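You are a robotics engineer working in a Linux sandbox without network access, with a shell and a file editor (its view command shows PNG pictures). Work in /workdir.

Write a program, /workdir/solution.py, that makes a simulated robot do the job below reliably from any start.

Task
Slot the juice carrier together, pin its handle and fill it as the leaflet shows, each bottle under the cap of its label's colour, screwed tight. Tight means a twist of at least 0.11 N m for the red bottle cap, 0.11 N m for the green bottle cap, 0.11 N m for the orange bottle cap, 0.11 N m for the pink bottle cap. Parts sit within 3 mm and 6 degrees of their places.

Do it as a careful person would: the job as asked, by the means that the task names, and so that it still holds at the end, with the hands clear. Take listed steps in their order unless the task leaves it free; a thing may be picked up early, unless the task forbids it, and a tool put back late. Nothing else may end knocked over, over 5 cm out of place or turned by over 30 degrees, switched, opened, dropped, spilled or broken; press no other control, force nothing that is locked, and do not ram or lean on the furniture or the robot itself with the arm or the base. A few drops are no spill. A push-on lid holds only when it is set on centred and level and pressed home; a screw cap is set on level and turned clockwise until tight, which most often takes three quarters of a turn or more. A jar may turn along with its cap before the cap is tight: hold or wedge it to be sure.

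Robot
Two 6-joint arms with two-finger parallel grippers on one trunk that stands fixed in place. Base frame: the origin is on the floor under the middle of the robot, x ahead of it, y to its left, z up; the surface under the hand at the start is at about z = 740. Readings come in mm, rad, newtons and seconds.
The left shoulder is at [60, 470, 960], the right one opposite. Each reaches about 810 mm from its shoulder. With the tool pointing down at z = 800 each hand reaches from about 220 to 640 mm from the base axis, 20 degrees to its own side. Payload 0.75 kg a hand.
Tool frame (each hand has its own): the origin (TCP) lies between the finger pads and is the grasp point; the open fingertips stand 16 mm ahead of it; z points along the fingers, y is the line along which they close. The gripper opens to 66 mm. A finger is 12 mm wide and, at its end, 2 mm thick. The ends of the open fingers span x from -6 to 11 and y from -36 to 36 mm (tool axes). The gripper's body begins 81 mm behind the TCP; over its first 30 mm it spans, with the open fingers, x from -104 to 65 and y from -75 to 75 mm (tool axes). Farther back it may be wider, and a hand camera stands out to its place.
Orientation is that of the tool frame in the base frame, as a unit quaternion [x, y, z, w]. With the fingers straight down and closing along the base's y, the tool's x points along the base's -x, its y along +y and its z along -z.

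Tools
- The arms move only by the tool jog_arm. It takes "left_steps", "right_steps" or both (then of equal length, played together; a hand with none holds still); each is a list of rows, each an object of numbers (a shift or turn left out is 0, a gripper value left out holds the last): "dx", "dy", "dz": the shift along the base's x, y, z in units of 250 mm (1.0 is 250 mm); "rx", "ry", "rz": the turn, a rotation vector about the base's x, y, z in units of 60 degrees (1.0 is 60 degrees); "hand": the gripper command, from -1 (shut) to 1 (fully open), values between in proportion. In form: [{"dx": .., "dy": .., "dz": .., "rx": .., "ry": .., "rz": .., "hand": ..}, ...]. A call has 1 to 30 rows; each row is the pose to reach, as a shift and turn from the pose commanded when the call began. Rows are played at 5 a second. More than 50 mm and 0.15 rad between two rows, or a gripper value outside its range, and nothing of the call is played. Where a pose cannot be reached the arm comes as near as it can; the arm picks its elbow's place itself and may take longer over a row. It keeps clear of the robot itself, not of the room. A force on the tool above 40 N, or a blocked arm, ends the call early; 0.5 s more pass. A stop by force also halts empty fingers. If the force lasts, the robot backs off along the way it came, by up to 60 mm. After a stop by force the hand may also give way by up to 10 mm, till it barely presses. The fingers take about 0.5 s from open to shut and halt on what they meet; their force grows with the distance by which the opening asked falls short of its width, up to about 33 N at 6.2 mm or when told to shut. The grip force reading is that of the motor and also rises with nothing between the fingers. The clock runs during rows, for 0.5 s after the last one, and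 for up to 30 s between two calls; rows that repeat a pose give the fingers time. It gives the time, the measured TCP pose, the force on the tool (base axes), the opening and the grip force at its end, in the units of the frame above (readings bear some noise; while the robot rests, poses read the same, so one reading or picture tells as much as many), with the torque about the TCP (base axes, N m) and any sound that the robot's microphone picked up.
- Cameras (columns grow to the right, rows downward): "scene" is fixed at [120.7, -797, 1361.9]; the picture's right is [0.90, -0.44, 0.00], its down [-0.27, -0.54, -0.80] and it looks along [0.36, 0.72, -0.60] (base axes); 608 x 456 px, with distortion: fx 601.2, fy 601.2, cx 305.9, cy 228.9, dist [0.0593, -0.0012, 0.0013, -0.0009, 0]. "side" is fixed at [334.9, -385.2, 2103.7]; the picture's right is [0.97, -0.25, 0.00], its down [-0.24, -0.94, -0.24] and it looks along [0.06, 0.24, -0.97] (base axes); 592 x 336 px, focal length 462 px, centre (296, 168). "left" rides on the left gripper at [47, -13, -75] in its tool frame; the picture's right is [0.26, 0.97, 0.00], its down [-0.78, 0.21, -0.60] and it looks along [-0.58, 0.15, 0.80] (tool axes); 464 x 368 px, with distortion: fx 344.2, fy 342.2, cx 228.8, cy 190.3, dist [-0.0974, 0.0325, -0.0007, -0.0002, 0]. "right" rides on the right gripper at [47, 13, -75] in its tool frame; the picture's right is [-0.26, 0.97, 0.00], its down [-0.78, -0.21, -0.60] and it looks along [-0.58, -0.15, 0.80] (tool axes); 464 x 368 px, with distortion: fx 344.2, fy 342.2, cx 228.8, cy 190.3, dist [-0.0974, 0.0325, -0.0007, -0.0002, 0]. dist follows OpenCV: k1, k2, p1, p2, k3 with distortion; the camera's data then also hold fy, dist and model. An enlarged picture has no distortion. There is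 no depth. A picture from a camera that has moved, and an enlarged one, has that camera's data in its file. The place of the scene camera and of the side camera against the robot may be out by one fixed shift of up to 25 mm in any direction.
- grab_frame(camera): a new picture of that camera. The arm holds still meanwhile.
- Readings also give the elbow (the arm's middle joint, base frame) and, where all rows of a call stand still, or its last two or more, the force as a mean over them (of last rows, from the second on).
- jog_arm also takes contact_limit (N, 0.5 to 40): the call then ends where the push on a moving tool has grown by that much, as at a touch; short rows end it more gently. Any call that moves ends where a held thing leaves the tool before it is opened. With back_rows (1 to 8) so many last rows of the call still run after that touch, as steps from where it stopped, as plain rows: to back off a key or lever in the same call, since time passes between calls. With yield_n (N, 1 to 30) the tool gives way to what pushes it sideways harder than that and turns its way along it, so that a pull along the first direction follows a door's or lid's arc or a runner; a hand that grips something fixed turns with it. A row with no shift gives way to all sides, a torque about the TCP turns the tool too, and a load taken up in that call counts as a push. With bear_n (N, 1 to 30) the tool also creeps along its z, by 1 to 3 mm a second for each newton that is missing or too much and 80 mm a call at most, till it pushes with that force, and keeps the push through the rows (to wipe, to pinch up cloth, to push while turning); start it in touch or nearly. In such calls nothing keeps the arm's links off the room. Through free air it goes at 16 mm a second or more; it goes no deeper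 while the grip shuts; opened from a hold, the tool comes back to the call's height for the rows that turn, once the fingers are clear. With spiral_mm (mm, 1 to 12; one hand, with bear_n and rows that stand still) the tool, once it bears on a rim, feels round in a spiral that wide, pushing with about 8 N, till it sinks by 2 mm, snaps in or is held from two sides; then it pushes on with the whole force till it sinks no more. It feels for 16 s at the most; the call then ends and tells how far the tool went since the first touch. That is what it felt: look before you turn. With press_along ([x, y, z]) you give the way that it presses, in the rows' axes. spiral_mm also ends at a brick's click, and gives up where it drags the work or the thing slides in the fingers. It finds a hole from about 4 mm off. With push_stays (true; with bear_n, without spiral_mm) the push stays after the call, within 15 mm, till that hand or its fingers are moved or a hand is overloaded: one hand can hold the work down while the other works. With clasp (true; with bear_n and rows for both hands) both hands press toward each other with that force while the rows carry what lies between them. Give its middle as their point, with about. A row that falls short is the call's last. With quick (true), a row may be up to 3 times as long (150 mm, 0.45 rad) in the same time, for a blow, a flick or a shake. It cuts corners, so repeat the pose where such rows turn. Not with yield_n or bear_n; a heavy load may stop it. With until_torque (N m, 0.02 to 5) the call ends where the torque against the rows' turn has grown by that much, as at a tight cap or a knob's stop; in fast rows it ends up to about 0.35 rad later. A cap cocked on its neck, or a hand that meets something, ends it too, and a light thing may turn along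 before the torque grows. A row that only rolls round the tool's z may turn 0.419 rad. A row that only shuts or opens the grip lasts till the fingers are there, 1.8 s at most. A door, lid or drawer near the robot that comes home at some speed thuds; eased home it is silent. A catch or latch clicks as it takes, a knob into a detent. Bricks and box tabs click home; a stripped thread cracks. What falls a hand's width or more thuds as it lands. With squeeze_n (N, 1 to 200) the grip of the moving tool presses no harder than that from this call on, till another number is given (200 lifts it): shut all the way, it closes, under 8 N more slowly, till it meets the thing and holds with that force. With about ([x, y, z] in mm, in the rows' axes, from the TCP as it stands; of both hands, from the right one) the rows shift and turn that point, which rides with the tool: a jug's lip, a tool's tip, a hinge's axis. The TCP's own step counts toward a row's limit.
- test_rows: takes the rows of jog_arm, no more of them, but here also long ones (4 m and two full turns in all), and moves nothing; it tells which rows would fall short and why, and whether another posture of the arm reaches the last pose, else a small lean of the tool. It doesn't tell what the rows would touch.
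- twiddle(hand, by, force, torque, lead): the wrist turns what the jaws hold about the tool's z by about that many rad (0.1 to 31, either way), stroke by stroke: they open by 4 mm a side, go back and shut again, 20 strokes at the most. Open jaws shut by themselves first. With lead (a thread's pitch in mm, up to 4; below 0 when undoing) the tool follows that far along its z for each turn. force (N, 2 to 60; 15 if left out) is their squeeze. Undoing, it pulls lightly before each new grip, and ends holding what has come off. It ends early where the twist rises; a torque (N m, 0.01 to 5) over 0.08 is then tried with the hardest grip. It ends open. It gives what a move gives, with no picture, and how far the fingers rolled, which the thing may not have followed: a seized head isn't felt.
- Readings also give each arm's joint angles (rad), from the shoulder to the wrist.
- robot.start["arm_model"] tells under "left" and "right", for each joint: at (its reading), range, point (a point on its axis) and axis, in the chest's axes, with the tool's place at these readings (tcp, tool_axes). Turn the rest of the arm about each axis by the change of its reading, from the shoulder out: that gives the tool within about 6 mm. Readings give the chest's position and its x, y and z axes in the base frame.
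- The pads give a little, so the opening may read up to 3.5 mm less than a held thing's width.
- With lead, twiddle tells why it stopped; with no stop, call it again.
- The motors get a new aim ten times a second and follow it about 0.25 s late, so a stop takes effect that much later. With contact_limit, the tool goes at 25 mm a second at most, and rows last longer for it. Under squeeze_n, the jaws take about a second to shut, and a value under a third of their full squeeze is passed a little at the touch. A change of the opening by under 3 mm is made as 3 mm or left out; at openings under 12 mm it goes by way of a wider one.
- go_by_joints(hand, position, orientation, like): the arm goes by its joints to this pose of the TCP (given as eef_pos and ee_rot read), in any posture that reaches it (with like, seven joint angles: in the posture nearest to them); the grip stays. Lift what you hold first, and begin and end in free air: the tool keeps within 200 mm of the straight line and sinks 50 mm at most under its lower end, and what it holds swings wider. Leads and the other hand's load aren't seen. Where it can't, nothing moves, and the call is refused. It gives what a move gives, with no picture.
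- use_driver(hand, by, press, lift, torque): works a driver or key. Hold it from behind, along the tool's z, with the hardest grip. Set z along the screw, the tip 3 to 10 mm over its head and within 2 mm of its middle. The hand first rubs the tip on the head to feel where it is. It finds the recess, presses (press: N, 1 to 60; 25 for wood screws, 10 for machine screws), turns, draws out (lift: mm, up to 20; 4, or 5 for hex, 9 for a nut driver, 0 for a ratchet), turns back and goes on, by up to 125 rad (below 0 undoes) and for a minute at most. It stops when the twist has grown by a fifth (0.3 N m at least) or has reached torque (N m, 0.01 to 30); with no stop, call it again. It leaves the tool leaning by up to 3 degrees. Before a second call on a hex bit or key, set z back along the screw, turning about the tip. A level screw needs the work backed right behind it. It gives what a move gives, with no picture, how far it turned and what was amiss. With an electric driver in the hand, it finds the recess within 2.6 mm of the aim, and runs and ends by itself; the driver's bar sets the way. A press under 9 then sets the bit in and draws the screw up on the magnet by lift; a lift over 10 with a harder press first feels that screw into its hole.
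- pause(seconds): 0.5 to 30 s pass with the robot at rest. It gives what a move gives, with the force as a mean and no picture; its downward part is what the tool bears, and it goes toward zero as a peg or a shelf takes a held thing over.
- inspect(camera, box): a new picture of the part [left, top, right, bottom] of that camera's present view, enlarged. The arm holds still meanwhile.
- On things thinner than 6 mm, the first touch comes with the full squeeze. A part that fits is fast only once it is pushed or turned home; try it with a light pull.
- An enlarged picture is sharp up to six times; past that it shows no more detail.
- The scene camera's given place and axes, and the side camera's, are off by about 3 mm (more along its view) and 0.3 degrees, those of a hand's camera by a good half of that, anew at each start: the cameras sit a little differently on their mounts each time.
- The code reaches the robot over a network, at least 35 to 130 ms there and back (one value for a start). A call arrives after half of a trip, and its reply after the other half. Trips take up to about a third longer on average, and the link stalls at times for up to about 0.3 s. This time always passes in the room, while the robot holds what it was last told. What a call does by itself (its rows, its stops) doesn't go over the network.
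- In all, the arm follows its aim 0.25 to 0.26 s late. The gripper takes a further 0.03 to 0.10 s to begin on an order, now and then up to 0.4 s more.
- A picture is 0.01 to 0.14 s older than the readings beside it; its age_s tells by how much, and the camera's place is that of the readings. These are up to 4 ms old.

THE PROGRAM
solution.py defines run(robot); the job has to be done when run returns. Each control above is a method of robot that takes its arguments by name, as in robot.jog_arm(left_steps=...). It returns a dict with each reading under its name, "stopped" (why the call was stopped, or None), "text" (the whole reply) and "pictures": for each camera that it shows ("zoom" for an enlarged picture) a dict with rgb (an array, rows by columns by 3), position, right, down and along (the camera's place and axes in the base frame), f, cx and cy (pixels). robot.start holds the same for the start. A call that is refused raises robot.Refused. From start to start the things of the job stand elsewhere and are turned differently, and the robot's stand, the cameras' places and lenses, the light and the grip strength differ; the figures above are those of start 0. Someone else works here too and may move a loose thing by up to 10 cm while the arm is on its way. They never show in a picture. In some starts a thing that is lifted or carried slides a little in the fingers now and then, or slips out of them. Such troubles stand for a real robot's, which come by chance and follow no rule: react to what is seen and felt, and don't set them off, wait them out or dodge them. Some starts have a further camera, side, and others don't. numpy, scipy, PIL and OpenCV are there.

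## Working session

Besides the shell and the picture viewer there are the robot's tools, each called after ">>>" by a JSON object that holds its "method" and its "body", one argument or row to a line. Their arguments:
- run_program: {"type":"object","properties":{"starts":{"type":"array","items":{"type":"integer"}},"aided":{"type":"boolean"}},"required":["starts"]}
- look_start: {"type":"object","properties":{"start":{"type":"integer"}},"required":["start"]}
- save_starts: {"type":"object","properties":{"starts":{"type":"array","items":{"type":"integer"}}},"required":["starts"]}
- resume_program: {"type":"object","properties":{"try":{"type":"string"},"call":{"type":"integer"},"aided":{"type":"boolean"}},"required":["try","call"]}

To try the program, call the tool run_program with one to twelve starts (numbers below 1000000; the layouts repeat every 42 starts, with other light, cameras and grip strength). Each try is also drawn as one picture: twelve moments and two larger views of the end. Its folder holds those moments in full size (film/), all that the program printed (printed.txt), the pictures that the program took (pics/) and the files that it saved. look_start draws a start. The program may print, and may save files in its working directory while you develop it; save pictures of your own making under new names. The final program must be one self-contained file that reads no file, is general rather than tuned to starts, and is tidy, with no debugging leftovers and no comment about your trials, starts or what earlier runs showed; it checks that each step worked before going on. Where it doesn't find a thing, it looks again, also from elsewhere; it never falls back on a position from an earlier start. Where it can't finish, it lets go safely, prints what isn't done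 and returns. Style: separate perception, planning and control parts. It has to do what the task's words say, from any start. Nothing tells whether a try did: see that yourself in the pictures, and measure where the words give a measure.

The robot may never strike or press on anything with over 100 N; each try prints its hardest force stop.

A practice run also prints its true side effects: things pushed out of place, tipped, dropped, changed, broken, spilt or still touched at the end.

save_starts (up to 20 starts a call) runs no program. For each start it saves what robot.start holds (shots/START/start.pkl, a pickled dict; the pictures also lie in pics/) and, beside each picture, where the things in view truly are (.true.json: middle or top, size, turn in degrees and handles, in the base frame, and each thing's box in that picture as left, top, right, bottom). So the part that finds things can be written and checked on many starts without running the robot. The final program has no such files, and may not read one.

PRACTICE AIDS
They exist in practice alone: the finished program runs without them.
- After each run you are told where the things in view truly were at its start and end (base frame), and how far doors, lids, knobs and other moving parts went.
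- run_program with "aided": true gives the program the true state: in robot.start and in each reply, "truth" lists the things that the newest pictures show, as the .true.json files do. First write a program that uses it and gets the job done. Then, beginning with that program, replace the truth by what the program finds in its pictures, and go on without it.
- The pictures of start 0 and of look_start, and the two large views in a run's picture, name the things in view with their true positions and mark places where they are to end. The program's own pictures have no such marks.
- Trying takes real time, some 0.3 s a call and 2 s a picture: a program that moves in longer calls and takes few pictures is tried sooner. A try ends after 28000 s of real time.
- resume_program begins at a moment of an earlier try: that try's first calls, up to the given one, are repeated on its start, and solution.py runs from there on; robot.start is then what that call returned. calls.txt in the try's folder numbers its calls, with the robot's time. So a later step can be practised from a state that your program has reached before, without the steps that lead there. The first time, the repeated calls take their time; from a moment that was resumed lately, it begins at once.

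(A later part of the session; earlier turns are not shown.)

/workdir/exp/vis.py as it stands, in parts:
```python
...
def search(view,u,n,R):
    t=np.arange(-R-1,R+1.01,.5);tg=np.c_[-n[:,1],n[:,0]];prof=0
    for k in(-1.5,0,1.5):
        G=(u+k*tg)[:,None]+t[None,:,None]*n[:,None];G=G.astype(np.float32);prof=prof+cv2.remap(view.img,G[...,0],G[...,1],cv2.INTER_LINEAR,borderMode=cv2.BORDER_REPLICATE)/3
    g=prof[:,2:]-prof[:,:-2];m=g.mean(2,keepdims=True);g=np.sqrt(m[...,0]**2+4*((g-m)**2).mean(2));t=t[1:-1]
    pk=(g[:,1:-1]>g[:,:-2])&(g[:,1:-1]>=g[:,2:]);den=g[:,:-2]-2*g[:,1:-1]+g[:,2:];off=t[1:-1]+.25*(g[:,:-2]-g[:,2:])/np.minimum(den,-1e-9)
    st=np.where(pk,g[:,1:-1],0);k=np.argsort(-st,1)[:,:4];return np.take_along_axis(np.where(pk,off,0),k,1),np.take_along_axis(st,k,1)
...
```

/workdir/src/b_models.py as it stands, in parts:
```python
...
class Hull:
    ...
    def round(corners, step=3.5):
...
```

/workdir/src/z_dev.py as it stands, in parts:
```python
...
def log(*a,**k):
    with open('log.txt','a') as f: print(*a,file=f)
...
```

```bash
cd /workdir && cat src/e_plan.py | sed -n 420,760p
```

```text
def top_grip(tilt, flip):
    """The lower corners of the fingertips on a cap's top."""
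    return grip_at((4, 0, CAP_TOP + 6 * np.sin(tilt * DEG)), tilt, flip, 0)


def rocked(grip, angle):
    """A grip on a cap's top with its left fingertip raised and its right one lowered."""
    return shift(0, 0, CAP_TOP) @ spin(X * angle) @ shift(0, 0, -CAP_TOP) @ grip


def plan_strokes(scene, chains, bottle, cap):
    """The grips and the clockwise sweep with which a cap is best screwed down in its cell, or None."""
    step = 5 * DEG
    yaws = np.arange(72) * -step
    frames = np.array([flat(*bottle.T[:2, 3], yaw, bottle.T[2, 3] + CAP_DOWN) for yaw in yaws])
    fixed, loose = scene.fixed([bottle, cap]), solids(scene.loose([bottle, cap]))
    best = None
    for side, tilt, flip in itertools.product(chains, (16, 22, 28, 34), (0, 1)):
        tools = frames @ rim_grip(tilt, flip)
        costs = np.maximum(risk(chains[side], tools, RIM_OPENING, fixed, loose),
                           chains[side].strain(tools @ shift(0, 0, -APPROACH)))
        rolls = chains[side].solve(tools)[:, 5]
        for length in range(4, 15):
            windows = (np.arange(72)[:, None] + np.arange(length + 1)) % 72
            total = costs[windows].max(1) + 12 / length + (tilt / 35) ** 2 + .2 * flip
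            total[~(np.ptp(rolls[windows], axis=1) < 2.5)] = np.inf
            if total.min() < (best.cost if best else np.inf):
                best = Stroke(total.min(), side, rim_grip(tilt, flip), top_grip(tilt, flip), yaws[total.argmin()],
                              length * step)
    return best


# ------------------------------------------------------------------------ where to work

def job_cost(scene, chains, sites, options):
    """For each site, the least cost of a job; an option is (side, tool poses against the carrier, cost)."""
    best = np.full(len(sites), np.inf)
    corners = np.vstack([hull.corners for hull in PALM])
    walls = [thing.hulls()[0] for thing in scene.all('stand', 'leaflet')]
    hand, strangers = gripper(40), solids(scene.all('stranger'))
    for side, tools, cost in sorted(options, key=lambda option: option[2]):
        rows = np.flatnonzero(best > cost + .05)
        costs = cost + chains[side].strain(sites[rows, None] @ tools).max(1)
        rows, costs = rows[costs < best[rows]], costs[costs < best[rows]]
        points = np.vstack([apply(T, corners) for T in tools]) @ sites[rows, :3, :3].swapaxes(1, 2)
        room = np.min([wall.distance(points + sites[rows, None, :3, 3]).min(1) for wall in walls], 0)
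        room = np.minimum(room, 2 + 3 * clearance(hand, sites[rows, None] @ tools, strangers, 12).min(1))
        best[rows] = np.minimum(best[rows], costs + np.where(room > 4, 2 * np.exp(-room / 8), np.inf))
    return best


def board_options(scene, chains, board, place):
    holds, costs = grips(board.kind)
    berth = berth_for(board.kind, np.eye(4), place)
    options = []
    for side, chain in chains.items():
        picks = pick_costs(scene, chain, board, holds)[0].min(0) + costs
        options += [(side, berth.goals[0] @ turn @ berth.offsets[[0, -1]] @ holds[g], picks[g] - picks.min())
                    for g in np.argsort(picks)[:10] if np.isfinite(picks[g]) for turn in likenesses(board.kind)]
    return options


def fetching(scene, chains, side, thing):
    """Cost of getting a thing into one hand, to which the other one may have to pass it."""
    grip = PIN_GRIP if thing.kind == 'pin' else grips(thing.kind)[0][6]
    tools = pick_path(thing.T @ likenesses(thing.kind) @ grip)
    if not thing.loose or np.isfinite(chains[side].strain(tools).max(0)).any():
        return 0.0
    return .8 if plan_parking(scene, chains, thing, [side], grip=grip, count=1) else 3.0


def path_options(paths, _, costs):
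    return [(side, path, cost - costs.min()) for side in SIDES for path, cost in zip(paths, costs)]


def pin_options(scene, chains, place):
    """The three jobs at a pin: starting it, squeezing it home, and rolling it square."""
    berth = berth_for('pin', np.eye(4), place)
    jobs = [[(side, berth.goals[0] @ berth.offsets[[0, -1]] @ PIN_GRIP,
              min(fetching(scene, chains, side, pin) for pin in scene.pins_left())) for side in SIDES]]
    return jobs + [path_options(*squeeze_paths(place)), path_options(*square_paths(place))]


def cell_options(scene, chains, colour):
    """The job at a cell: the ends of a stroke on its cap."""
    options = []
    for side in chains:
        handed = sum(fetching(scene, chains, side, scene.first(kind, colour)) for kind in ROUND)
        for tilt, flip in itertools.product((22, 34), (0, 1)):
            ends = [CELLS[colour] @ flat(0, 0, yaw * DEG, CAP_SET + up) @ rim_grip(tilt, flip)
                    for yaw, up in ((-24, 0), (24, 0), (0, 60))]
            options.append((side, np.array(ends), handed + (tilt - 22) / 25 + .2 * flip))
    return options


def jobs_ahead(scene, chains):
    """What is left to do at the carrier, in groups of jobs that are done at one site."""
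    boards, groups = scene.all(*BOARDS), []
    if boards:
        things, jobs = [thing for thing in scene.things if not thing.loose], []
        for board, (_, place) in zip(boards, BOARD_PLACES[-len(boards):]):
            if board not in scene.cargo:
                jobs.append(board_options(scene.only(things), chains, board, place))
            things.remove(board)
        groups.append(jobs)
    groups += [pin_options(scene, chains, place) for place in PIN_PLACES[len(scene.pinned):]]
    filling = [cell_options(scene, chains, colour) for colour in CELLS]
    return groups + [filling + [path_options(*square_paths(place)) for place in PIN_PLACES]]


def footprint(margin):
    return [block((-102 - margin, 102 + margin), (-68 - margin, 68 + margin), (0, 60), 12)]


def site_room(scene, sites):
    """Distance of the carrier at each site from the things that have to stay and from the table's edges."""
    corners = footprint(0)[0].corners @ sites[..., :3, :3].swapaxes(-1, -2) + sites[..., None, :3, 3]
    edges = np.minimum(corners[..., 0].min(-1) - scene.front, scene.left - corners[..., 1].max(-1))
    return np.minimum(edges, clearance(footprint(0), sites, solids(scene.all('rack', 'leaflet', 'stranger')), 30))


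def crowding(scene, sites, margin):
    """For each loose thing, at which sites it would be in the way."""
    return {thing: clearance(footprint(0), sites, thing.hulls(), 80) < (margin if thing.kind == 'bottle' else 10)
            for thing in scene.loose()}


def trapped(scene, chains, site):
    """The loose things that would be hard to take beside the finished carrier at a site."""
    bare = scene.only(scene.all('rack', 'leaflet', 'stranger', 'stand'))
    beside = scene.only(bare.things + [Thing('carrier', site)])
    near = [thing for thing in scene.loose() if clearance(footprint(0), site, thing.hulls(), 90) < 90
            or min(np.linalg.norm((thing.T[:3, 3] - chain.shoulder)[:2]) for chain in chains.values()) > 650]
    return [thing for thing in near if ease(beside, chains, thing) > ease(bare, chains, thing) + 1.2]


def rank_sites(scene, chains, now, later, margin, leave=False, count=8):
    """Some sites for the carrier, the best first; the present one is among them unless it has to be left.

    The jobs of now have to be within reach.  Each group of later jobs had better be, or it costs another move.
    """
    here = scene.carrier.T
    places = grid((scene.front + 75, 560), (-260, 200), 16, yaw_of(here) + np.arange(24) * 15 * DEG)
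    sites = np.array([flat(*place) for place in places])
    sites = np.concatenate([[here], sites[site_room(scene, sites) > 13]])
    costs = np.zeros(len(sites))
    for options in now:
        costs += job_cost(scene, chains, sites, options)
        sites, costs = sites[np.isfinite(costs)], costs[np.isfinite(costs)]
    for group in later:
        extra = np.minimum(sum(job_cost(scene, chains, sites, options) for options in group), 99)
        costs += np.minimum(extra - extra.min(initial=.6 * len(group)), 1.5)
    shifts = np.linalg.norm(sites[:, :3, 3] - here[:3, 3], axis=1)
    turns = np.abs(wrap(np.arctan2(sites[:, 1, 0], sites[:, 0, 0]) - yaw_of(here)))
    moves = 1.3 + shifts / 250 + turns / 1.5 + .7 * sum(crowding(scene, sites, margin).values())
    costs += np.where(shifts + turns > 1e-6, moves, 0)
    ranking = []
    for k in np.argsort(costs):
        if len(ranking) < count and not any(alike(sites[k], site, 30, 20) for site, _ in ranking + [(here, 0)] * leave):
            ranking.append((sites[k], costs[k]))
    stuck = {thing: .7 if np.isfinite(ease(scene, chains, thing)) else 5 for thing in scene.loose()}
    ranking.sort(key=lambda entry: entry[1] + sum(stuck[thing] for thing in trapped(scene, chains, entry[0])))
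    return [site for site, _ in ranking]


Drag = collections.namedtuple('Drag', 'cost side grip opening sites blockers sweeps')


def carrier_grips(scene):
    """Grips on the handle once that is in, or else on a fork: poses against the carrier, costs, and opening."""
    if scene.all('handle'):
        options = list(itertools.product((-FORK_X, FORK_X), range(4), (0, 20, 35, 48), (0, 1)))
        holds = np.array([grip_at((x, 0, FORK_TOP - 11), tilt, flip, 9, k * np.pi / 2) for x, k, tilt, flip in options])
        costs, width = np.array([(tilt / 50) ** 2 + .2 * (k % 2) + .15 * flip for _, k, tilt, flip in options]), 38
    else:
        holds, costs = grips('handle')
        holds, costs = np.concatenate(HANDLE_PLACE @ likenesses('handle')[:, None] @ holds), np.tile(costs, 2)
        width = 20
    room = clearance(gripper(width), pick_path(scene.carrier.T @ holds)[:4], solids([scene.carrier] + scene.cargo))
    return holds[room.min(0) > 1], costs[room.min(0) > 1], width


def drag_ways(here, site):
    """Ways over the table from one site to another, each as poses at most 12 mm and 6 degrees apart."""
    start = np.r_[here[:2, 3], yaw_of(here)]
    change = np.r_[site[:2, 3] - here[:2, 3], wrap(yaw_of(site) - yaw_of(here))]
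    detours = [(0, 0)] + [(r * np.cos(a), r * np.sin(a)) for r in (35, 70) for a in np.arange(8) * np.pi / 4]
    for (first, last), detour in itertools.product(((.5, .5), (0, 0), (1, 1), (.2, .8)), detours):
        vias = [start + np.r_[change[:2] * share + detour, change[2] * turned]
                for share, turned in ((first, .5 * (first == .5)), (last, 1 - .5 * (first == .5)))]
        corners = [start] + vias + [start + change]
        legs = [np.linspace(a, b, int(np.ceil(np.abs((b - a) / [9, 9, .1]).max())) + 1)[1:]
                for a, b in zip(corners, corners[1:])]
        yield np.array([flat(*place) for place in np.vstack([[start]] + legs)])


def plan_drag(scene, chains, site, margin):
    """A drag of the carrier to a site, or as far towards it as one grip goes; None where there is no way."""
    holds, hold_costs, width = carrier_grips(scene)
    ways = []
    for sites in drag_ways(scene.carrier.T, site):
        room = site_room(scene, sites)
        if (room > np.minimum(room[0] - 1 + np.arange(len(sites)), 9)).all():
            passing, ending = crowding(scene, sites, 14), crowding(scene, site, margin)
            blockers = [thing for thing in passing if passing[thing].any() or ending[thing]]
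            ways.append((len(sites) / 25 + .7 * len(blockers), sites, blockers))
    best = None
    fixed, loose = scene.fixed([scene.carrier] + scene.cargo), scene.loose()
    for way_cost, sites, blockers in sorted(ways, key=lambda way: way[0])[:4 * bool(len(holds))]:
        rest = [thing for thing in loose if thing not in blockers]
        for side, chain in chains.items():
            tools = sites[:, None] @ holds
            costs = risk(chain, tools, width, fixed, solids(rest))
            costs[0] = risk(chain, pick_path(tools[0]), width, fixed, solids(rest)).max(0)
            costs[1:][~(np.abs(np.diff(chain.solve(tools), axis=0)).max(-1) < .5)] = np.inf
            undone = 1 - np.arange(len(sites)) / max(len(sites) - 1, 1)
            costs = np.maximum.accumulate(costs) + hold_costs + way_cost + (2 * (undone > 0) + 6 * undone)[:, None]
            costs[:min(4, len(sites) - 1)] = np.inf
            end, g = np.unravel_index(costs.argmin(), costs.shape)
            if costs[end, g] < (best.cost if best else np.inf):
                sweeps = [(width, pick_path(tools[0, g])), (width, tools[:end + 1, g])]
                best = Drag(costs[end, g], side, holds[g], width, sites[:end + 1], blockers + in_the_way(sweeps, rest), sweeps)
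    return best


# ------------------------------------------------------------------------ routes and viewpoints

def raised(chain, q, height):
    """Joints along a straight way of the tool upward, and towards the shoulder if need be."""
    T = chain.tool(q)
    inward = unit((chain.shoulder - T[:3, 3]) * [1, 1, 0])
    shares = np.linspace(0, 1, height // 36 + 2)
    for back in (0, 20, 45, 80):
        tools = np.array([shift(share * (Z * height + inward * back)) @ T for share in shares])
        if np.isfinite(chain.strain(tools[-1])) and np.abs(chain.solve(tools) - q).max() < 1.2:
            return list(chain.solve(tools))
    return [q, q - [0, height / np.linalg.norm((T[:3, 3] - chain.shoulder)[:2]), 0, 0, 0, 0]]


def joint_line(chain, a, b, step):
    """Joint angles from a (left out) to b, with the tool moving by about a step or less between them."""
    sweep = np.abs(b - a) @ [450, 450, 400, 150, 200, 100]
    tools = [chain.tool(q) for q in np.linspace(a, b, int(sweep / 150) + 2)]
    longest = max(max(gap(A, B), 260 * np.linalg.norm(untwist(inv(A) @ B)[3:])) for A, B in zip(tools, tools[1:]))
    return np.linspace(a, b, int(longest * (len(tools) - 1) / step) + 2)[1:]


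def plan_route(chain, start, end, parts, obstacles, rest):
    """Corners, in joint angles, of a way that keeps the solids of the hand clear; None if there is none."""
    lifts = [(0, 0), (30, 30), (70, 0), (0, 70), (70, 70), (130, 50), (50, 130), (130, 130), (200, 120), (120, 200)]
    ways = [(a, [], b) for a, b in lifts]
    ways += [(h, raised(chain, (start + end) / 2, 2 * h)[-1:], h) for h in (50, 110)]
    ways += [(h, [rest], h) for h in (0, 70, 150)]
    best, best_slack = None, -12
    for up, vias, down in ways:
        corners = [start]
        for q in raised(chain, start, up) + vias + raised(chain, end, down)[::-1]:
            if np.abs(q - corners[-1]).max() > 1e-6:
                corners.append(q)
        line = [start] + [q for a, b in zip(corners, corners[1:]) for q in joint_line(chain, a, b, 14)]
        poses = np.array([chain.tool(q) for q in line])
        room = np.minimum(clearance(parts, poses, obstacles, 22), height_of(parts, poses))
        travel = np.r_[0, np.cumsum(np.linalg.norm(np.diff(poses[:, :3, 3], axis=0), axis=1))]
        need = np.minimum(np.minimum(room[0] + .15 * travel, room[-1] + .15 * (travel[-1] - travel)) - 1.5, 20)
        slack = (room - need).min()
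        if slack >= 0:
            return corners[1:]
        if slack > best_slack and room.min() > min(room[0], room[-1], 5) - 2:
            best, best_slack = corners[1:], slack
    return best


def viewpoints(chain, target, distances, obstacles):
    """Tool poses, well within reach and clear of things, from which the hand's camera sees a point; their strain."""
    outward = np.arctan2(*(target - chain.shoulder)[1::-1])
    poses = np.array([chain.looking_at(target, outward + azimuth * DEG, tilt * DEG, distance, roll * DEG)
                      for azimuth in range(-100, 101, 20) for tilt in (-30, -12, 6, 24, 42)
                      for distance in distances for roll in (-45, 0, 45)])
    poses = poses[(chain.strain(poses) < .9) & (height_of(gripper(66), poses) > 45)]
    poses = poses[clearance(gripper(66), poses, obstacles, 35) >= 35]
    return poses, chain.strain(poses)


def plan_view(chain, target, points, radius, obstacles, sights=()):
    """The tool pose from which most of the points are seen, across the lines of sight that there are already."""
    poses, strain = viewpoints(chain, target, max(3.2 * radius, 200) * np.array([1, 1.35, 1.8]), obstacles)
    eyes = (poses @ chain.mount)[:, :3, 3]
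    near = [hull for hull in obstacles if 0 < hull.distance(target) < 450]
    worth = np.exp(-.4 * strain) * np.linalg.norm(eyes - target, axis=1) ** -.4
    for sight in sights:
        worth *= .25 + np.linalg.norm(np.cross(unit(target - eyes), sight), axis=1)
    best, best_worth = None, 0
    for k in np.argsort(-worth)[:120]:
        if worth[k] > best_worth:
            seen = worth[k] * np.mean(~hidden(points, eyes[k], near)) ** 1.5
            if seen > best_worth:
                best, best_worth = poses[k], seen
    return best


def plan_calibration(chain, target, count):
    """Joint angles, as unlike each other as can be, from which the hand's camera sees a point from well above."""
    poses, _ = viewpoints(chain, target, (290, 360, 430), [])
    poses = poses[(height_of(gripper(66), poses) > 185) & (poses[:, 0, 3] < 560)]
    joints, chosen = chain.solve(poses), []
    apart = -np.linalg.norm(joints - joints.mean(0), axis=1)
    while len(chosen) < min(count, len(joints)):
        chosen.append(joints[apart.argmax()])
        apart = np.min([np.linalg.norm((joints - q) * [2, 2, 1.5, 1, 1, .5], axis=1) for q in chosen], 0)
    return chosen


def takers_of(scene, chains, thing, berth):
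    """The arms that reach a berth."""
    holds = (berth.holds or grips(thing.kind))[0]
    tools = (berth.goals[0] @ berth.offsets[[0, -1], None] @ likenesses(thing.kind))[:, :, None] @ holds
    costs = {side: risk(chain, tools, THICKNESS[thing.kind], scene.fixed([thing]), []).max(0).min()
             for side, chain in chains.items()}
    return [side for side in chains if costs[side] < min(costs.values()) + 1]


def plan_rest(chain, eyes):
    """Joint angles of the folded arm that least hide the table from the fixed cameras."""
    points = np.c_[grid((250, 600), (-350, 300), 50)[:, :2], np.full(8 * 14, TABLE + 20)]
    postures = [np.array([waist, -.75, 2.26, 0, 1.41, 0]) for waist in (.4, 0, .8, -.5, 1.2, -1)]
    covered = [sum(hidden(points, eye, arm_solids(chain, q, 66)).sum() for eye in eyes) + 2 * k
               for k, q in enumerate(postures)]
    return postures[np.argmin(covered)]
```

```bash
cd /workdir && cat t34.py | head -50; python t34.py 2>&1 | tail -40 | cut -c1-200
```

```text
import re,glob,numpy as np
d=lambda a:(np.array(a)+180)%360-180
rows=[]
for f in sorted(glob.glob('runs/04[0125]*/log.txt')):
    s=open(f).read()
    for blk in s.split('== step ')[1:]:
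        if 'tightening' not in blk[:30]: continue
        col=blk.split()[3]
        L=[l for l in blk.split('\n') if 'TRUE top' in l]
        by=[float(re.search(r' byaw (-?[\d.]+)',l).group(1)) for l in L]
        rel=[float(x) for x in re.findall(r' rel (-?[\d.]+)',blk)]
        w=np.array(re.findall(r'wring (-?[\d.]+) (-?[\d.]+) (-?[\d.]+)',blk),float)
        Fz=[float(re.findall(r'-?[\d.]+',l)[-1]) for l in blk.split('\n') if 'wring' in l and 'drawn' in l]
        st=re.search(r'strokes (\w+) \S+ (\S+) (\S+)',blk)
        if len(by)<2: continue
        db=-d(np.diff(by))
        rows.append((db.max(),'%s %-6s %s %s %s drel %s Fz %.0f dbottle %s'%(f[5:16],col,st.group(1)[0],st.group(2)[:2],st.group(3)[:2],-d(rel[-1]-rel[0]) if rel else '',np.median(Fz),db[:12].astype(int))))
for r in sorted(rows)[:25]: print(r[1])
print(len(rows),np.percentile([r[0] for r in rows],[10,25,50,75]))
040_start52 pink   r 28 55 drel  Fz 23 dbottle [2 2 3]
040_start50 orange r 16 25 drel 11.0 Fz 20 dbottle [2 4 4 5 5 5 3]
041_start61 pink   r 28 40 drel -19.0 Fz 23 dbottle [5 3 1 3]
041_start53 pink   r 28 40 drel  Fz 23 dbottle [4 4 6]
045_start71 orange r 22 35 drel 5.0 Fz 22 dbottle [6 5 5 6 6 6 4]
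042_start52 pink   r 22 45 drel  Fz 22 dbottle [4 2 0 7]
042_start67 orange r 22 30 drel 11.0 Fz 20 dbottle [6 4 7]
045_start68 pink   r 28 40 drel -24.0 Fz 23 dbottle [7 4 5]
040_start46 pink   r 28 45 drel  Fz 23 dbottle [5 8 3]
042_start59 orange r 16 30 drel 9.0 Fz 21 dbottle [4 8 7 4 5 4 4]
042_start59 pink   r 22 30 drel  Fz 21 dbottle [8 5 6 4 4 3 3]
045_start55 pink   r 16 35 drel  Fz 27 dbottle [5 6 8]
040_start50 pink   r 22 35 drel -22.0 Fz 22 dbottle [9 6 5]
041_start42 orange r 22 30 drel 10.0 Fz 19 dbottle [ 5  4 10  8  9  8  4]
041_start61 red    l 28 55 drel 14.0 Fz 23 dbottle [ 8 10  5]
041_start56 orange r 16 35 drel 10.0 Fz 19 dbottle [ 8  6  8  5  7 11 11]
041_start56 pink   r 22 35 drel  Fz 22 dbottle [11  7  8  5  6  8  4]
045_start68 orange r 28 30 drel 8.0 Fz 22 dbottle [11  8  4]
042_start52 orange r 16 25 drel 6.0 Fz 22 dbottle [ 6 12  5  4  9  9  3]
042_start64 pink   r 22 35 drel 17.0 Fz 23 dbottle [ 7 12 12]
045_start71 pink   r 28 40 drel -109.0 Fz 23 dbottle [ 5  5  5  4  5  3 12]
042_start52 red    l 28 40 drel 9.0 Fz 23 dbottle [ 3  4 -1 13]
042_start65 pink   r 28 40 drel  Fz 23 dbottle [13  6  7]
040_start60 pink   r 22 50 drel  Fz 24 dbottle [ 5  8 16]
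041_start55 pink   r 22 30 drel -51.0 Fz 21 dbottle [ 2  5  7  5 14 16  0]
87 [ 8. 13. 23. 28.]
```

```bash
cd /workdir && grep -n -E "== step 24" -A42 runs/045_start55/log.txt | grep -v "^.*#[0-9]" | cut -c1-200; grep -h "cap at" runs/045_start55/log.txt | tail -12
```

```text
538:== step 24 tightening the green cap call 1553 t 2380.5 real 2524 peak MB 426 now 318 cpu 159
540-top colour green cap 1.00
541-cap at [ 1.1  3.6 -0.2] 0.03 strokes right 3.15 22.00 30.00
542-  TRUE view | off [ 0.8 -3.2] byaw 85.00 0 cap z 849.00 0 yaw -30.00 rel -115.00
543-close_in miss [0.1 0.7 0.5]
544-nudge miss [-0.1 -0.1  0.5] by [ 0.4 -7.5]
546-   wring 838.66 0.02 -0.01 None drawn 3.64 [-0.3 -3.9 -1.6] [ 9.3  5.4 21.9]
547-  TRUE top 18.0 840.9 rock 0.8 | off [3.9 4.3] byaw 65.00 0 cap z 849.00 0 yaw -59.00 rel -124.00
549-   wring 839.12 -0.00 -0.04 None drawn 1.23 [ 0.4 -1.5 -0.1] [11.1  7.3 23.7]
550-  TRUE top 18.0 839.4 rock 1.5 | off [3.9 4.3] byaw 48.00 0 cap z 849.00 0 yaw -82.00 rel -130.00
552-   wring 838.91 0.06 0.04 None drawn -1.02 [-0.   1.1 -0.1] [10.   7.5 21.4]
553-  TRUE top 18.0 839.8 rock 1.8 | off [4.6 3.1] byaw 45.00 0 cap z 849.00 0 yaw -85.00 rel -130.00
555-   wring 838.84 0.07 0.01 None drawn 0.46 [-0.1 -0.4  0. ] [11.1  6.8 21.2]
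556-  TRUE top 18.0 839.6 rock 1.6 | off [3.9 4.3] byaw 30.00 0 cap z 849.00 0 yaw -99.00 rel -129.00
558-   wring 838.86 -0.06 -0.11 None drawn -0.57 [-0.1  0.7  0.3] [12.8  8.4 22. ]
559-  TRUE top 18.0 839.5 rock 1.7 | off [3.9 4.3] byaw 27.00 0 cap z 849.00 0 yaw -103.00 rel -130.00
561-   wring 838.86 0.06 0.03 None drawn 1.30 [-0.6 -1.2  0. ] [11.5  7.3 21.4]
562-  TRUE top 18.0 839.6 rock 1.5 | off [3.9 4.3] byaw 17.00 0 cap z 849.00 0 yaw -113.00 rel -130.00
564-   wring 839.02 0.09 0.04 None drawn 0.88 [ 1.2 -1.5 -0.2] [11.3  7.4 21.8]
565-  TRUE top 18.0 839.6 rock 1.8 | off [3.9 4.3] byaw 2.00 0 cap z 849.00 0 yaw -128.00 rel -130.00
567-   wring 838.79 -0.09 -0.10 None drawn 0.41 [ 1.8 -1.2  0.1] [10.1  7.4 21.8]
568-  TRUE top 18.0 839.7 rock 2.0 | off [3.9 4.3] byaw -9.00 0 cap z 849.00 0 yaw -138.00 rel -129.00
570-   wring 839.36 0.03 0.01 None drawn 0.27 [ 0.3 -0.4  0.5] [10.5  8.2 20.1]
571-  TRUE top 18.0 839.5 rock 2.1 | off [3.6 3.3] byaw -16.00 0 cap z 849.00 0 yaw -146.00 rel -130.00
573-   wring 839.01 0.05 0.03 None drawn 3.48 [ 0.6 -4.  -0.3] [11.7  6.4 20.2]
574-  TRUE top 18.0 840.1 rock 2.1 | off [5.1 5. ] byaw -34.00 0 cap z 849.00 0 yaw -164.00 rel -130.00
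576-   wring 839.29 -0.00 -0.01 None drawn 1.16 [ 0.4 -1.4  0.2] [11.2  7.9 22.2]
577-  TRUE top 18.0 839.7 rock 2.8 | off [4.8 4. ] byaw -38.00 0 cap z 849.00 0 yaw -167.00 rel -129.00
579-   wring 839.09 0.04 0.02 None drawn 1.50 [-1.  -1.2  0.3] [10.8  7.4 20.5]
580-  TRUE top 18.0 840.0 rock 3.0 | off [3.9 4.3] byaw -40.00 0 cap z 849.00 0 yaw -170.00 rel -130.00
cap at [ 4.  -5.1  0.3] 0.03 strokes right 2.33 22.00 50.00
cap at [ 4.  -3.9  0.4] 0.06 strokes right 2.18 16.00 40.00
cap at [ 4.1 -2.3  0.3] 0.05 strokes right 2.18 16.00 45.00
cap at [-3.1 -4.  -0. ] 0.04 strokes right 3.53 22.00 30.00
cap at [-1.1  0.6  0.2] 0.11 strokes right 2.79 22.00 40.00
cap at [0.5 2.6 0.4] 0.07 strokes right 2.63 16.00 40.00
cap at [0.1 0.7 0.6] 0.07 strokes right 3.26 16.00 30.00
cap at [ 2.9 -3.4 -0.1] 0.01 strokes right 2.25 22.00 50.00
cap at [-0.5  0.1 -0.1] 0.02 strokes right 2.83 22.00 45.00
cap at [ 3.8 -1.6  0.2] 0.04 strokes right 2.23 22.00 45.00
cap at [ 1.1 -1.5  0.1] 0.04 strokes right 2.64 22.00 40.00
cap at [ 0.7 -1.1  0.1] 0.04 strokes right 2.63 22.00 40.00
```

```bash
cd /workdir && cat > t35.py <<'E'
import re,glob,numpy as np,collections
d=lambda a:(np.array(a)+180)%360-180
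G=collections.defaultdict(list);R=collections.defaultdict(list);N=collections.Counter();allm=[]
for f in sorted(glob.glob('runs/04[0125]*/log.txt')):
    s=open(f).read()
    for blk in s.split('== step ')[1:]:
        if 'tightening' not in blk[:30]: continue
        col=blk.split()[3]
        by=None;rel0=None;m=None;ms=[];st=None;n=0
        for l in blk.split('\n'):
            if 'strokes' in l: st=re.search(r'strokes (\w+) \S+ (\S+) (\S+)',l).group(1)
            if 'wring' in l and 'drawn' in l: m=float(l.split()[3]);n+=1
            if 'TRUE' in l:
                b=float(re.search(r' byaw (-?[\d.]+)',l).group(1));r=re.search(r' rel (-?[\d.]+)',l)
                if r and rel0 is None: rel0=float(r.group(1))
                if 'top' in l and m is not None and by is not None and -d(b-by)>6: ms.append(m)
                by=b;m=None
                if r: rel=float(r.group(1))
        N[n]+=1
        if ms: G[(col,st)].append(np.mean(ms));allm.append(np.mean(ms))
        if rel0 is not None and col!='pink': R[col].append(-d(rel-rel0))
for k,v in G.items(): print(k,len(v),np.round(np.percentile(v,[0,25,50,75,100]),2))
print(np.mean(allm),np.std(allm));print(sorted(N.items()))
for k,v in R.items(): print(k,sorted(map(int,v)))
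E
python t35.py; tail -30 runs/045_start64/printed.txt | cut -c1-300
```

```text
('orange', 'right') 21 [0.03 0.12 0.16 0.21 0.28]
('pink', 'right') 20 [0.03 0.14 0.22 0.26 0.32]
('red', 'left') 10 [0.06 0.09 0.12 0.18 0.36]
('green', 'right') 20 [-0.01  0.1   0.14  0.17  0.27]
('red', 'right') 11 [0.04 0.17 0.2  0.27 0.32]
('green', 'left') 1 [0.1 0.1 0.1 0.1 0.1]
('orange', 'left') 1 [0.12 0.12 0.12 0.12 0.12]
('pink', 'left') 1 [0.31 0.31 0.31 0.31 0.31]
0.1672817587641117 0.08110785281164842
[(4, 50), (5, 10), (6, 2), (7, 3), (8, 16), (9, 1), (11, 1), (12, 1), (22, 1), (34, 1), (70, 1)]
orange [5, 6, 8, 8, 9, 10, 10, 10, 10, 11, 11, 11, 11, 11, 11, 11, 12, 13, 13, 13, 14, 17, 20]
red [6, 7, 8, 9, 12, 12, 13, 13, 14, 14, 14, 14, 15, 15, 16, 17, 17, 18, 18, 19, 20]
green [10, 12, 14, 14, 15, 15, 16, 16, 16, 16, 17, 17, 17, 17, 17, 18, 19, 19, 20, 20, 54]
side camera ignored
== end call 1707 t 2476.5 real 2669 peak MB 362 now 316 cpu 168
```

```bash
cd /workdir && cat > t36.py <<'E'
import re,glob,numpy as np,collections
for f in sorted(glob.glob('runs/04[0125]*/log.txt')):
    s=open(f).read();o=collections.defaultdict(list)
    for blk in s.split('== step ')[1:]:
        h=blk.split('\n')[0]
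        if not('screwing' in h or 'tightening' in h): continue
        col=h.split()[3]
        if col=='pink': continue
        rel=[float(x) for x in re.findall(r' rel (-?[\d.]+)',blk)]
        if rel: o[col]+=[rel[0]] if 'screwing' in h else [rel[0],rel[-1]]
    print(f[5:16],' | '.join('%s %4d -> %3d %3d  abs %4d'%(c,v[0],(v[0]-v[1])%360,(v[0]-v[2])%360,v[2]) for c,v in o.items() if len(v)==3))
E
python t36.py
```

```text
040_start46 orange  -97 -> 159 170  abs   93 | red  -90 -> 159 174  abs   96 | green  -80 -> 159 179  abs  101
040_start48 orange   15 -> 161 171  abs -156 | red  -17 -> 167 175  abs  168 | green -164 -> 164 181  abs   15
040_start50 orange  -25 -> 157 168  abs  167 | red  142 -> 163 180  abs  -38 | green  -83 -> 125 179  abs   98
040_start52 orange -175 -> 158 171  abs   14
040_start53 
040_start60 orange  -32 -> 159 170  abs  158 | red -144 -> 163 181  abs   35 | green  166 -> 163 180  abs  -14
040_start61 
041_start42 orange -103 -> 162 172  abs   85 | red -157 -> 162 180  abs   23 | green -168 -> 165 180  abs   12
041_start52 
041_start53 orange -117 -> 158 171  abs   72 | red   30 -> 157 171  abs -141 | green  -65 -> 161 180  abs  115
041_start54 orange  124 -> 160 170  abs  -46 | red  172 -> 161 180  abs   -8 | green -177 -> 168 180  abs    3
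041_start55 orange  169 -> 159 170  abs   -1 | red   -8 -> 164 176  abs  176 | green   41 -> 165 181  abs -140
041_start56 orange  -24 -> 158 168  abs  168 | red   69 -> 163 180  abs -111 | green -146 -> 163 180  abs   34
041_start61 orange  -66 -> 156 170  abs  124 | red -136 -> 158 172  abs   52 | green  136 -> 160 180  abs  -44
042_start52 orange -152 -> 161 167  abs   41 | red  -72 -> 162 171  abs  117 | green    3 -> 162 179  abs -176
042_start55 
042_start59 orange  -89 -> 159 168  abs  103 | red   88 -> 163 177  abs  -89 | green  148 -> 164 180  abs  -32
042_start64 orange  112 -> 158 170  abs  -58 | red  113 -> 159 171  abs  -58 | green  105 -> 166 180  abs  -75
042_start65 orange -110 -> 159 170  abs   80 | red   21 -> 165 180  abs -159 | green  111 -> 165 181  abs  -70
042_start66 
042_start67 orange  174 -> 158 169  abs    5
045_start55 orange  -11 -> 162 175  abs  174 | red  -11 -> 159 175  abs  174 | green   43 -> 158 174  abs -131
045_start64 orange   91 -> 161 169  abs  -78 | red  111 -> 160 180  abs  -69 | green   82 -> 161 179  abs  -97
045_start66 orange  107 -> 163 180  abs  -73 | red   13 -> 159 172  abs -159 | green  178 -> 162 172  abs    6
045_start68 orange  153 -> 159 167  abs  -14 | red    6 -> 165 171  abs -165 | green  109 -> 165 180  abs  -71
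045_start69 orange  123 -> 160 180  abs  -57 | red -137 -> 159 173  abs   50 | green  108 -> 162 179  abs  -71
045_start71 orange  -97 -> 162 167  abs   96 | red  -23 -> 163 176  abs  161 | green -176 -> 162 181  abs    3
045_start72 orange  -13 -> 159 170  abs  177 | red  117 -> 168 175  abs  -58 | green  -50 -> 166 180  abs  130
```

```bash
cd /workdir && cat > t36.py <<'E'
import re,glob,numpy as np,collections,sys
d=lambda a:(np.array(a)+180)%360-180
rows=[]
for f in sorted(glob.glob(sys.argv[1] if len(sys.argv)>1 else 'runs/04[0125]*/log.txt')):
    s=open(f).read();r0={}
    for blk in s.split('== step ')[1:]:
        h=blk.split('\n')[0]
        if not('screwing' in h or 'tightening' in h): continue
        col=h.split()[3]
        if col=='pink': continue
        rel=[float(x) for x in re.findall(r' rel (-?[\d.]+)',blk)]
        if not rel: continue
        if 'screwing' in h: r0[col]=rel[0];continue
        if col not in r0: continue
        by=[float(x) for x in re.findall(r' byaw (-?[\d.]+)',blk)]
        st=re.search(r'strokes (\w+) \S+ (\S+) (\S+)',blk)
        W=[l for l in blk.split('\n') if 'wring' in l and 'drawn' in l]
        Fz=[float(re.findall(r'-?[\d.]+',l)[-1]) for l in W];dr=[float(l.split('drawn')[1].split()[0]) for l in W];met=[float(l.split()[3]) for l in W]
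        rows.append((col,(r0[col]-rel[-1])%360,'%s %-6s %s %s %s Fz %.0f met %.2f rel %s dbottle %s drawn %s'%(f[5:16],col,st.group(1)[0],st.group(2)[:2],st.group(3)[:2],np.median(Fz),np.mean(met),((r0[col]-np.array(rel[:6]))%360).astype(int),-d(np.diff(by))[:5].astype(int),np.round(dr[:5]).astype(int))))
for r in sorted(rows): print(r[2])
E
python t36.py
```

```text
045_start66 green  r 28 35 Fz 22 met 0.13 rel [162 165 170 170 170 170] dbottle [30 23 17 21 22] drawn [ 1 -1 -3  2 -1]
045_start55 green  r 22 30 Fz 21 met -0.01 rel [158 167 173 173 172 173] dbottle [20 17  3 15  3] drawn [ 4  1 -1  0 -1]
040_start46 green  r 16 40 Fz 25 met 0.20 rel [159 159 168 173 179 179] dbottle [ 0 10 21 20 22] drawn [ 2 -1  0  1  2]
040_start50 green  r 16 40 Fz 29 met 0.01 rel [125 159 180 180 180 179] dbottle [ 0 14 27 28 18] drawn [3 2 2 0 1]
042_start52 green  r 28 45 Fz 28 met 0.16 rel [162 169 174 175 179] dbottle [ 7 21  8 16] drawn [4 0 1 0]
045_start64 green  r 22 40 Fz 27 met 0.19 rel [161 179 179 179 179 179] dbottle [15  0 32 28 20] drawn [ 0 -1 -2  2]
045_start69 green  r 28 45 Fz 30 met 0.03 rel [162 176 180 179 179 180] dbottle [ 8 17 20 33 14] drawn [3 2 2 2 0]
040_start60 green  l 22 50 Fz 30 met 0.10 rel [163 177 177 180 180 180] dbottle [16 21 26  8 17] drawn [3 6 2 3 2]
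041_start42 green  r 16 40 Fz 30 met 0.09 rel [165 180 180 180 180 181] dbottle [19 34 27 28  6] drawn [4 3 2 2 5]
041_start53 green  r 28 40 Fz 29 met 0.23 rel [161 172 179 179 180] dbottle [ 9 24  8 13] drawn [ 2 -1  0 -2]
041_start54 green  r 16 45 Fz 28 met 0.14 rel [168 175 180 180 180 180] dbottle [29 28  9 23 25] drawn [-4  1  6  4  1]
041_start56 green  r 16 45 Fz 30 met 0.01 rel [163 180 179 180 180 180] dbottle [11 30 33 34 16] drawn [3 1 1 1 0]
041_start61 green  r 22 50 Fz 29 met 0.11 rel [160 174 174 179 180] dbottle [21  8 18 30] drawn [-1  5 -3 -2]
042_start59 green  r 16 45 Fz 30 met 0.15 rel [164 179 179 180 179 180] dbottle [16 26 23 35 14] drawn [1 2 1 1 2]
042_start64 green  r 16 35 Fz 26 met 0.16 rel [166 180 180 179 180 180] dbottle [21  0  0 34 33] drawn [ 0 -3 -2  5]
045_start68 green  r 16 35 Fz 27 met 0.19 rel [165 179 179 180 179 180] dbottle [17 12 20 17  5] drawn [-2  5  0  3 -4]
045_start72 green  r 28 25 Fz 28 met 0.16 rel [166 176 180 181 180] dbottle [14 19 23 23] drawn [3 2 2 2]
040_start48 green  r 16 45 Fz 27 met 0.27 rel [164 178 178 181 181 181] dbottle [14  0 28 24 25] drawn [ 2 -2  0  1]
041_start55 green  r 16 45 Fz 28 met 0.07 rel [165 177 181 180 180 181] dbottle [14 24 35 35  9] drawn [3 2 0 2 0]
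042_start65 green  r 16 40 Fz 27 met 0.16 rel [165 181 180 180 181] dbottle [20 32  6 29] drawn [-1 -3  5  1]
045_start71 green  r 16 30 Fz 30 met 0.12 rel [162 181 180 181 181 180] dbottle [10 29 18  7  8] drawn [3 3 1 2 3]
042_start52 orange r 16 25 Fz 22 met 0.13 rel [161 164 167 167 167 168] dbottle [10  6 12  5  4] drawn [ 0  1  0 -1 -1]
045_start68 orange r 28 30 Fz 22 met 0.21 rel [159 166 166 166 167] dbottle [ 7 11  8  4] drawn [ 0  1 -1  1]
045_start71 orange r 22 35 Fz 22 met 0.12 rel [162 165 165 165 166 166] dbottle [5 6 5 5 6] drawn [0 1 1 1 2]
040_start50 orange r 16 25 Fz 20 met 0.12 rel [157 164 165 166 167 166] dbottle [8 2 4 4 5] drawn [0 1 1 0 0]
041_start56 orange r 16 35 Fz 19 met 0.12 rel [158 164 164 165 166 166] dbottle [5 8 6 8 5] drawn [ 0 -1  1 -2  0]
042_start59 orange r 16 30 Fz 21 met 0.11 rel [159 164 166 167 167 166] dbottle [8 4 8 7 4] drawn [ 1  1 -1  1  0]
042_start67 orange r 22 30 Fz 20 met 0.18 rel [158 165 168 169 169] dbottle [12  6  4  7] drawn [-1  0  0 -2]
045_start64 orange r 22 30 Fz 20 met 0.20 rel [161 166 166 167 169] dbottle [22 25 21 25] drawn [ 0  1 -1 -2]
040_start46 orange r 22 40 Fz 21 met 0.22 rel [159 166 167 170 170] dbottle [21 18 27 20] drawn [ 2  0 -1  0]
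040_start60 orange r 22 35 Fz 22 met 0.16 rel [159 168 171 171 170] dbottle [24 28 18  5] drawn [ 2  2  2 -3]
041_start54 orange r 28 30 Fz 21 met 0.18 rel [160 164 170 170 170] dbottle [10 22 22 10] drawn [ 3  1  3 -1]
041_start55 orange r 22 35 Fz 20 met 0.09 rel [159 168 169 170 170 169] dbottle [21 17 17 19  5] drawn [-1  2  0  0 -1]
041_start61 orange r 16 35 Fz 21 met 0.15 rel [156 165 169 168 169 170] dbottle [12  5 21 18 29] drawn [ 0 -1  0 -1  0]
042_start64 orange r 22 35 Fz 21 met 0.20 rel [158 163 168 169 170] dbottle [ 8 19 27 16] drawn [1 0 1 2]
042_start65 orange r 28 30 Fz 21 met 0.28 rel [159 167 170 169 170] dbottle [21 13 22 22] drawn [2 1 0 2]
045_start72 orange r 22 40 Fz 20 met 0.16 rel [159 168 169 169 170 171] dbottle [21 25 20 19 18] drawn [0 0 3 0 0]
040_start48 orange r 22 35 Fz 22 met 0.22 rel [161 168 171 171 171] dbottle [25 29 25 17] drawn [-1 -2  0  3]
040_start52 orange r 28 40 Fz 17 met -0.03 rel [158 158 162 162 163 163] dbottle [0 6 1 1 1] drawn [ 8 10  2 11  1]
041_start53 orange r 22 40 Fz 21 met 0.21 rel [158 169 169 169 171] dbottle [14 10 17 25] drawn [ 0 -1 -1 -3]
041_start42 orange r 22 30 Fz 19 met 0.13 rel [162 164 166 167 169 170] dbottle [15  5  4 10  8] drawn [ 0 -1  2  0 -1]
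045_start55 orange r 22 35 Fz 26 met 0.10 rel [162 169 170 171 175 175] dbottle [15 10 19 13  7] drawn [-1  1  0  0  0]
045_start66 orange r 28 40 Fz 30 met 0.22 rel [163 173 174 180 180] dbottle [12 20 13 19] drawn [ 2  0 -1  1]
045_start69 orange l 28 45 Fz 29 met 0.12 rel [160 175 179 180 180 180] dbottle [11 16 14 19 24] drawn [ 1  1  3 -1  1]
041_start53 red    l 28 50 Fz 23 met 0.13 rel [157 168 171 171 171 171] dbottle [ 8 11  4 26  4] drawn [2 2 0 3 0]
042_start52 red    l 28 40 Fz 23 met 0.19 rel [162 171 170 170 171 171] dbottle [ 8  3  4 -1 13] drawn [ 2  1 -1  2]
042_start64 red    l 22 50 Fz 22 met 0.09 rel [159 167 167 167 167 171] dbottle [14 -1  0 31 15] drawn [6 3 1 2 3]
045_start68 red    l 28 55 Fz 25 met 0.11 rel [165 167 168 171 171 172] dbottle [24 16  6  6  3] drawn [4 3 3 3 4]
041_start61 red    l 28 55 Fz 23 met 0.19 rel [158 172 172 172 172] dbottle [20  8 10  5] drawn [3 2 2 1]
045_start66 red    r 28 35 Fz 24 met 0.22 rel [159 172 172 172 172] dbottle [16  6  9 17] drawn [ 2 -3 -3  0]
045_start69 red    l 28 40 Fz 24 met 0.38 rel [159 168 169 170 173] dbottle [16  2  9 17] drawn [ 3 -4 -3  0]
040_start46 red    l 28 45 Fz 21 met 0.08 rel [159 171 174 174 174 174] dbottle [23 20  0  5  3] drawn [3 2 3 4 4]
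040_start48 red    r 22 45 Fz 28 met 0.32 rel [167 172 174 174 175] dbottle [30 30 34 33] drawn [ 2  0  0 -1]
045_start55 red    r 16 45 Fz 23 met 0.05 rel [159 171 172 172 175 175] dbottle [10  8  6  6 22] drawn [3 0 0 0 3]
045_start72 red    r 22 50 Fz 28 met 0.14 rel [168 171 175 174 175] dbottle [33 19 35 28] drawn [ 1 -1  0  0]
041_start55 red    r 22 50 Fz 28 met 0.27 rel [164 171 172 176 177 176] dbottle [27 26 21 33 26] drawn [ 1 -1 -2  1 -1]
045_start71 red    r 22 45 Fz 26 met 0.17 rel [163 169 171 173 174 176] dbottle [15 19 28  9 18] drawn [-2 -2 -1 -1  0]
042_start59 red    r 22 45 Fz 28 met 0.27 rel [163 172 173 174 177] dbottle [20 24 22 13] drawn [-1 -2 -1  0]
040_start50 red    r 22 50 Fz 29 met 0.17 rel [163 169 173 180 180 180] dbottle [29 22 16 10 23] drawn [ 0 -2  0 -1 -1]
041_start42 red    r 22 40 Fz 31 met 0.17 rel [162 171 177 177 180] dbottle [25 28 29 24] drawn [ 0  0 -2  1]
041_start54 red    l 28 45 Fz 22 met 0.23 rel [161 161 171 179 180 180] dbottle [ 0 25 19  8  4] drawn [3 2 2 2]
041_start56 red    r 22 45 Fz 31 met 0.20 rel [163 177 177 181 180] dbottle [18 30 27 33] drawn [ 0 -2 -2 -1]
042_start65 red    l 22 50 Fz 25 met 0.15 rel [165 172 180 181 180] dbottle [28 25  5  6] drawn [2 3 3 2]
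045_start64 red    r 28 40 Fz 28 met 0.30 rel [160 172 176 176 180] dbottle [17 15 17 32] drawn [ 1 -1 -3 -1]
040_start60 red    l 22 50 Fz 28 met 0.13 rel [163 171 180 180 181] dbottle [28 25  9 22] drawn [ 1  2 -2 -1]
```

```bash
cd /workdir && cat > t37.py <<'E'
import re,glob,numpy as np,collections,sys
for f in sorted(glob.glob(sys.argv[1] if len(sys.argv)>1 else 'runs/04[25]*/log.txt')):
    s=open(f).read()
    for blk in s.split('== step ')[1:]:
        h=blk.split('\n')[0]
        if 'tightening' not in h: continue
        o=[]
        for l in blk.split('\n'):
            if 'wring' in l and 'drawn' in l:
                F=np.array(re.findall(r'-?[\d.]+',l)[-3:],float);o.append('%.0f/%.0f'%(np.linalg.norm(F),F[2]))
            if '!c' in l: o.append('STOP(%s)'%l.split('jog_arm')[-1][:28])
        print(f[5:16],h.split()[3],' '.join(o[:14]))
E
python t37.py | cut -c1-200; grep -h "!c" runs/045*/log.txt | cut -c1-330 | head
```

```text
042_start52 orange 22/18 23/20 26/24 23/22 24/22 26/24 24/22 25/22
042_start52 pink 24/22 23/22 27/24 STOP( stopped in row 7 (right han) 25/22
042_start52 red 30/24 31/24 30/23 STOP( stopped in row 7 (left hand) 29/23
042_start52 green 29/28 30/28 29/28 31/30
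042_start59 orange 24/22 23/21 24/23 22/20 21/20 22/21 22/20 21/20
042_start59 pink 22/21 22/21 20/19 22/21 23/22 24/22 23/22 23/22
042_start59 red 32/30 30/28 29/27 29/27
042_start59 green 29/28 31/30 32/31 30/30 30/29 30/29
042_start64 orange 21/20 24/21 24/22 23/20
042_start64 pink 26/22 27/23 26/24 27/23
042_start64 red 29/27 STOP( stopped in row 7 (left hand) STOP( stopped in row 7 (left hand) 25/22 29/21 26/22 30/22 29/22 27/22
042_start64 green 29/29 STOP( stopped in row 7 (right han) STOP( stopped in row 7 (right han) 28/26 28/26 27/25
042_start65 orange 24/20 24/20 25/21 25/22
042_start65 pink 25/22 27/23 27/23 28/24
042_start65 red 31/30 30/24 31/25 30/24
042_start65 green 30/27 31/28 29/26 30/28
042_start67 orange 22/20 22/21 24/22 22/20
045_start55 orange 26/25 26/26 29/24 33/28 33/28
045_start55 pink 27/23 31/31 37/27 36/27
045_start55 red 27/22 27/23 29/23 26/22 30/25 27/24 29/22 31/26 30/25 29/24 29/22
045_start55 green 24/22 27/24 25/21 25/21 27/22 25/21 26/22 25/22 24/20 24/20 26/22 24/20 26/22 25/21
045_start64 orange 23/20 22/19 24/21 24/23
045_start64 pink 25/21 27/24 24/21 27/25
045_start64 red 32/27 33/29 32/28 31/27
045_start64 green 28/27 STOP( stopped in row 7 (right han) 28/27 29/27 30/28
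045_start66 orange 31/30 30/29 32/31 32/30
045_start66 pink 30/27 31/27 31/27 30/27
045_start66 red 27/25 27/24 25/23 26/23
045_start66 green 22/20 24/22 23/22 25/23 23/22 26/25 23/21 24/22
045_start68 orange 25/22 26/22 25/22 25/22
045_start68 pink 27/23 27/24 27/24 26/23
045_start68 red 29/26 31/24 31/24 29/23 32/26 33/24 30/25 31/25
045_start68 green 29/27 29/26 29/27 29/27 33/30
045_start69 orange 30/28 31/30 31/29 32/29 31/29 31/28 STOP( stopped in row 7 (left hand) 30/29 30/27
045_start69 pink 34/28 35/34 34/28 34/27
045_start69 red 27/25 25/22 25/23 28/26
045_start69 green 33/29 31/30 33/33 35/31 34/30 33/30 33/30 33/29 32/30
045_start71 orange 21/20 25/22 24/22 24/22 23/22 23/23 24/22 23/22
045_start71 pink 23/22 25/24 25/24 26/24 25/23 24/23 25/23 25/24
045_start71 red 27/26 29/26 29/27 30/28 27/26
045_start71 green 29/28 29/28 30/30 31/30 30/29 31/30 32/31
045_start72 orange 21/19 23/20 23/20 23/21 23/21 22/20
045_start72 pink 22/20 23/20 22/20 23/20
045_start72 red 32/29 30/28 30/28 29/27
045_start72 green 29/28 32/31 30/28 29/28
   !c581 jog_arm stopped in row 1 (right hand): the force on the tool passed its limit at 40 N (the readings are from after the stop); the commanded pose is now the measured one ['stopped in row 1 (right hand): the force on the tool passed its limit at 40 N (the readings are from after the stop); the commanded pose is now the me
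   !c1511 jog_arm stopped in row 7 (right hand): the force on the tool passed its limit at 40 N (the readings are from after the stop); the commanded pose is now the measured one ['stopped in row 7 (right hand): the force on the tool passed its limit at 40 N (the readings are from after the stop); the commanded pose is now the m
   !c963 jog_arm stopped in row 7 (left hand): the force on the tool passed its limit at 48 N (the readings are from after the stop); the commanded pose is now the measured one ['stopped in row 7 (left hand): the force on the tool passed its limit at 48 N (the readings are from after the stop); the commanded pose is now the meas
   !c876 jog_arm stopped in row 18 (right hand): the held thing left the tool; the commanded pose is now the measured one ['heard: thud', 'stopped in row 18 (right hand): the held thing left the tool; the commanded pose is now the measured one']
```

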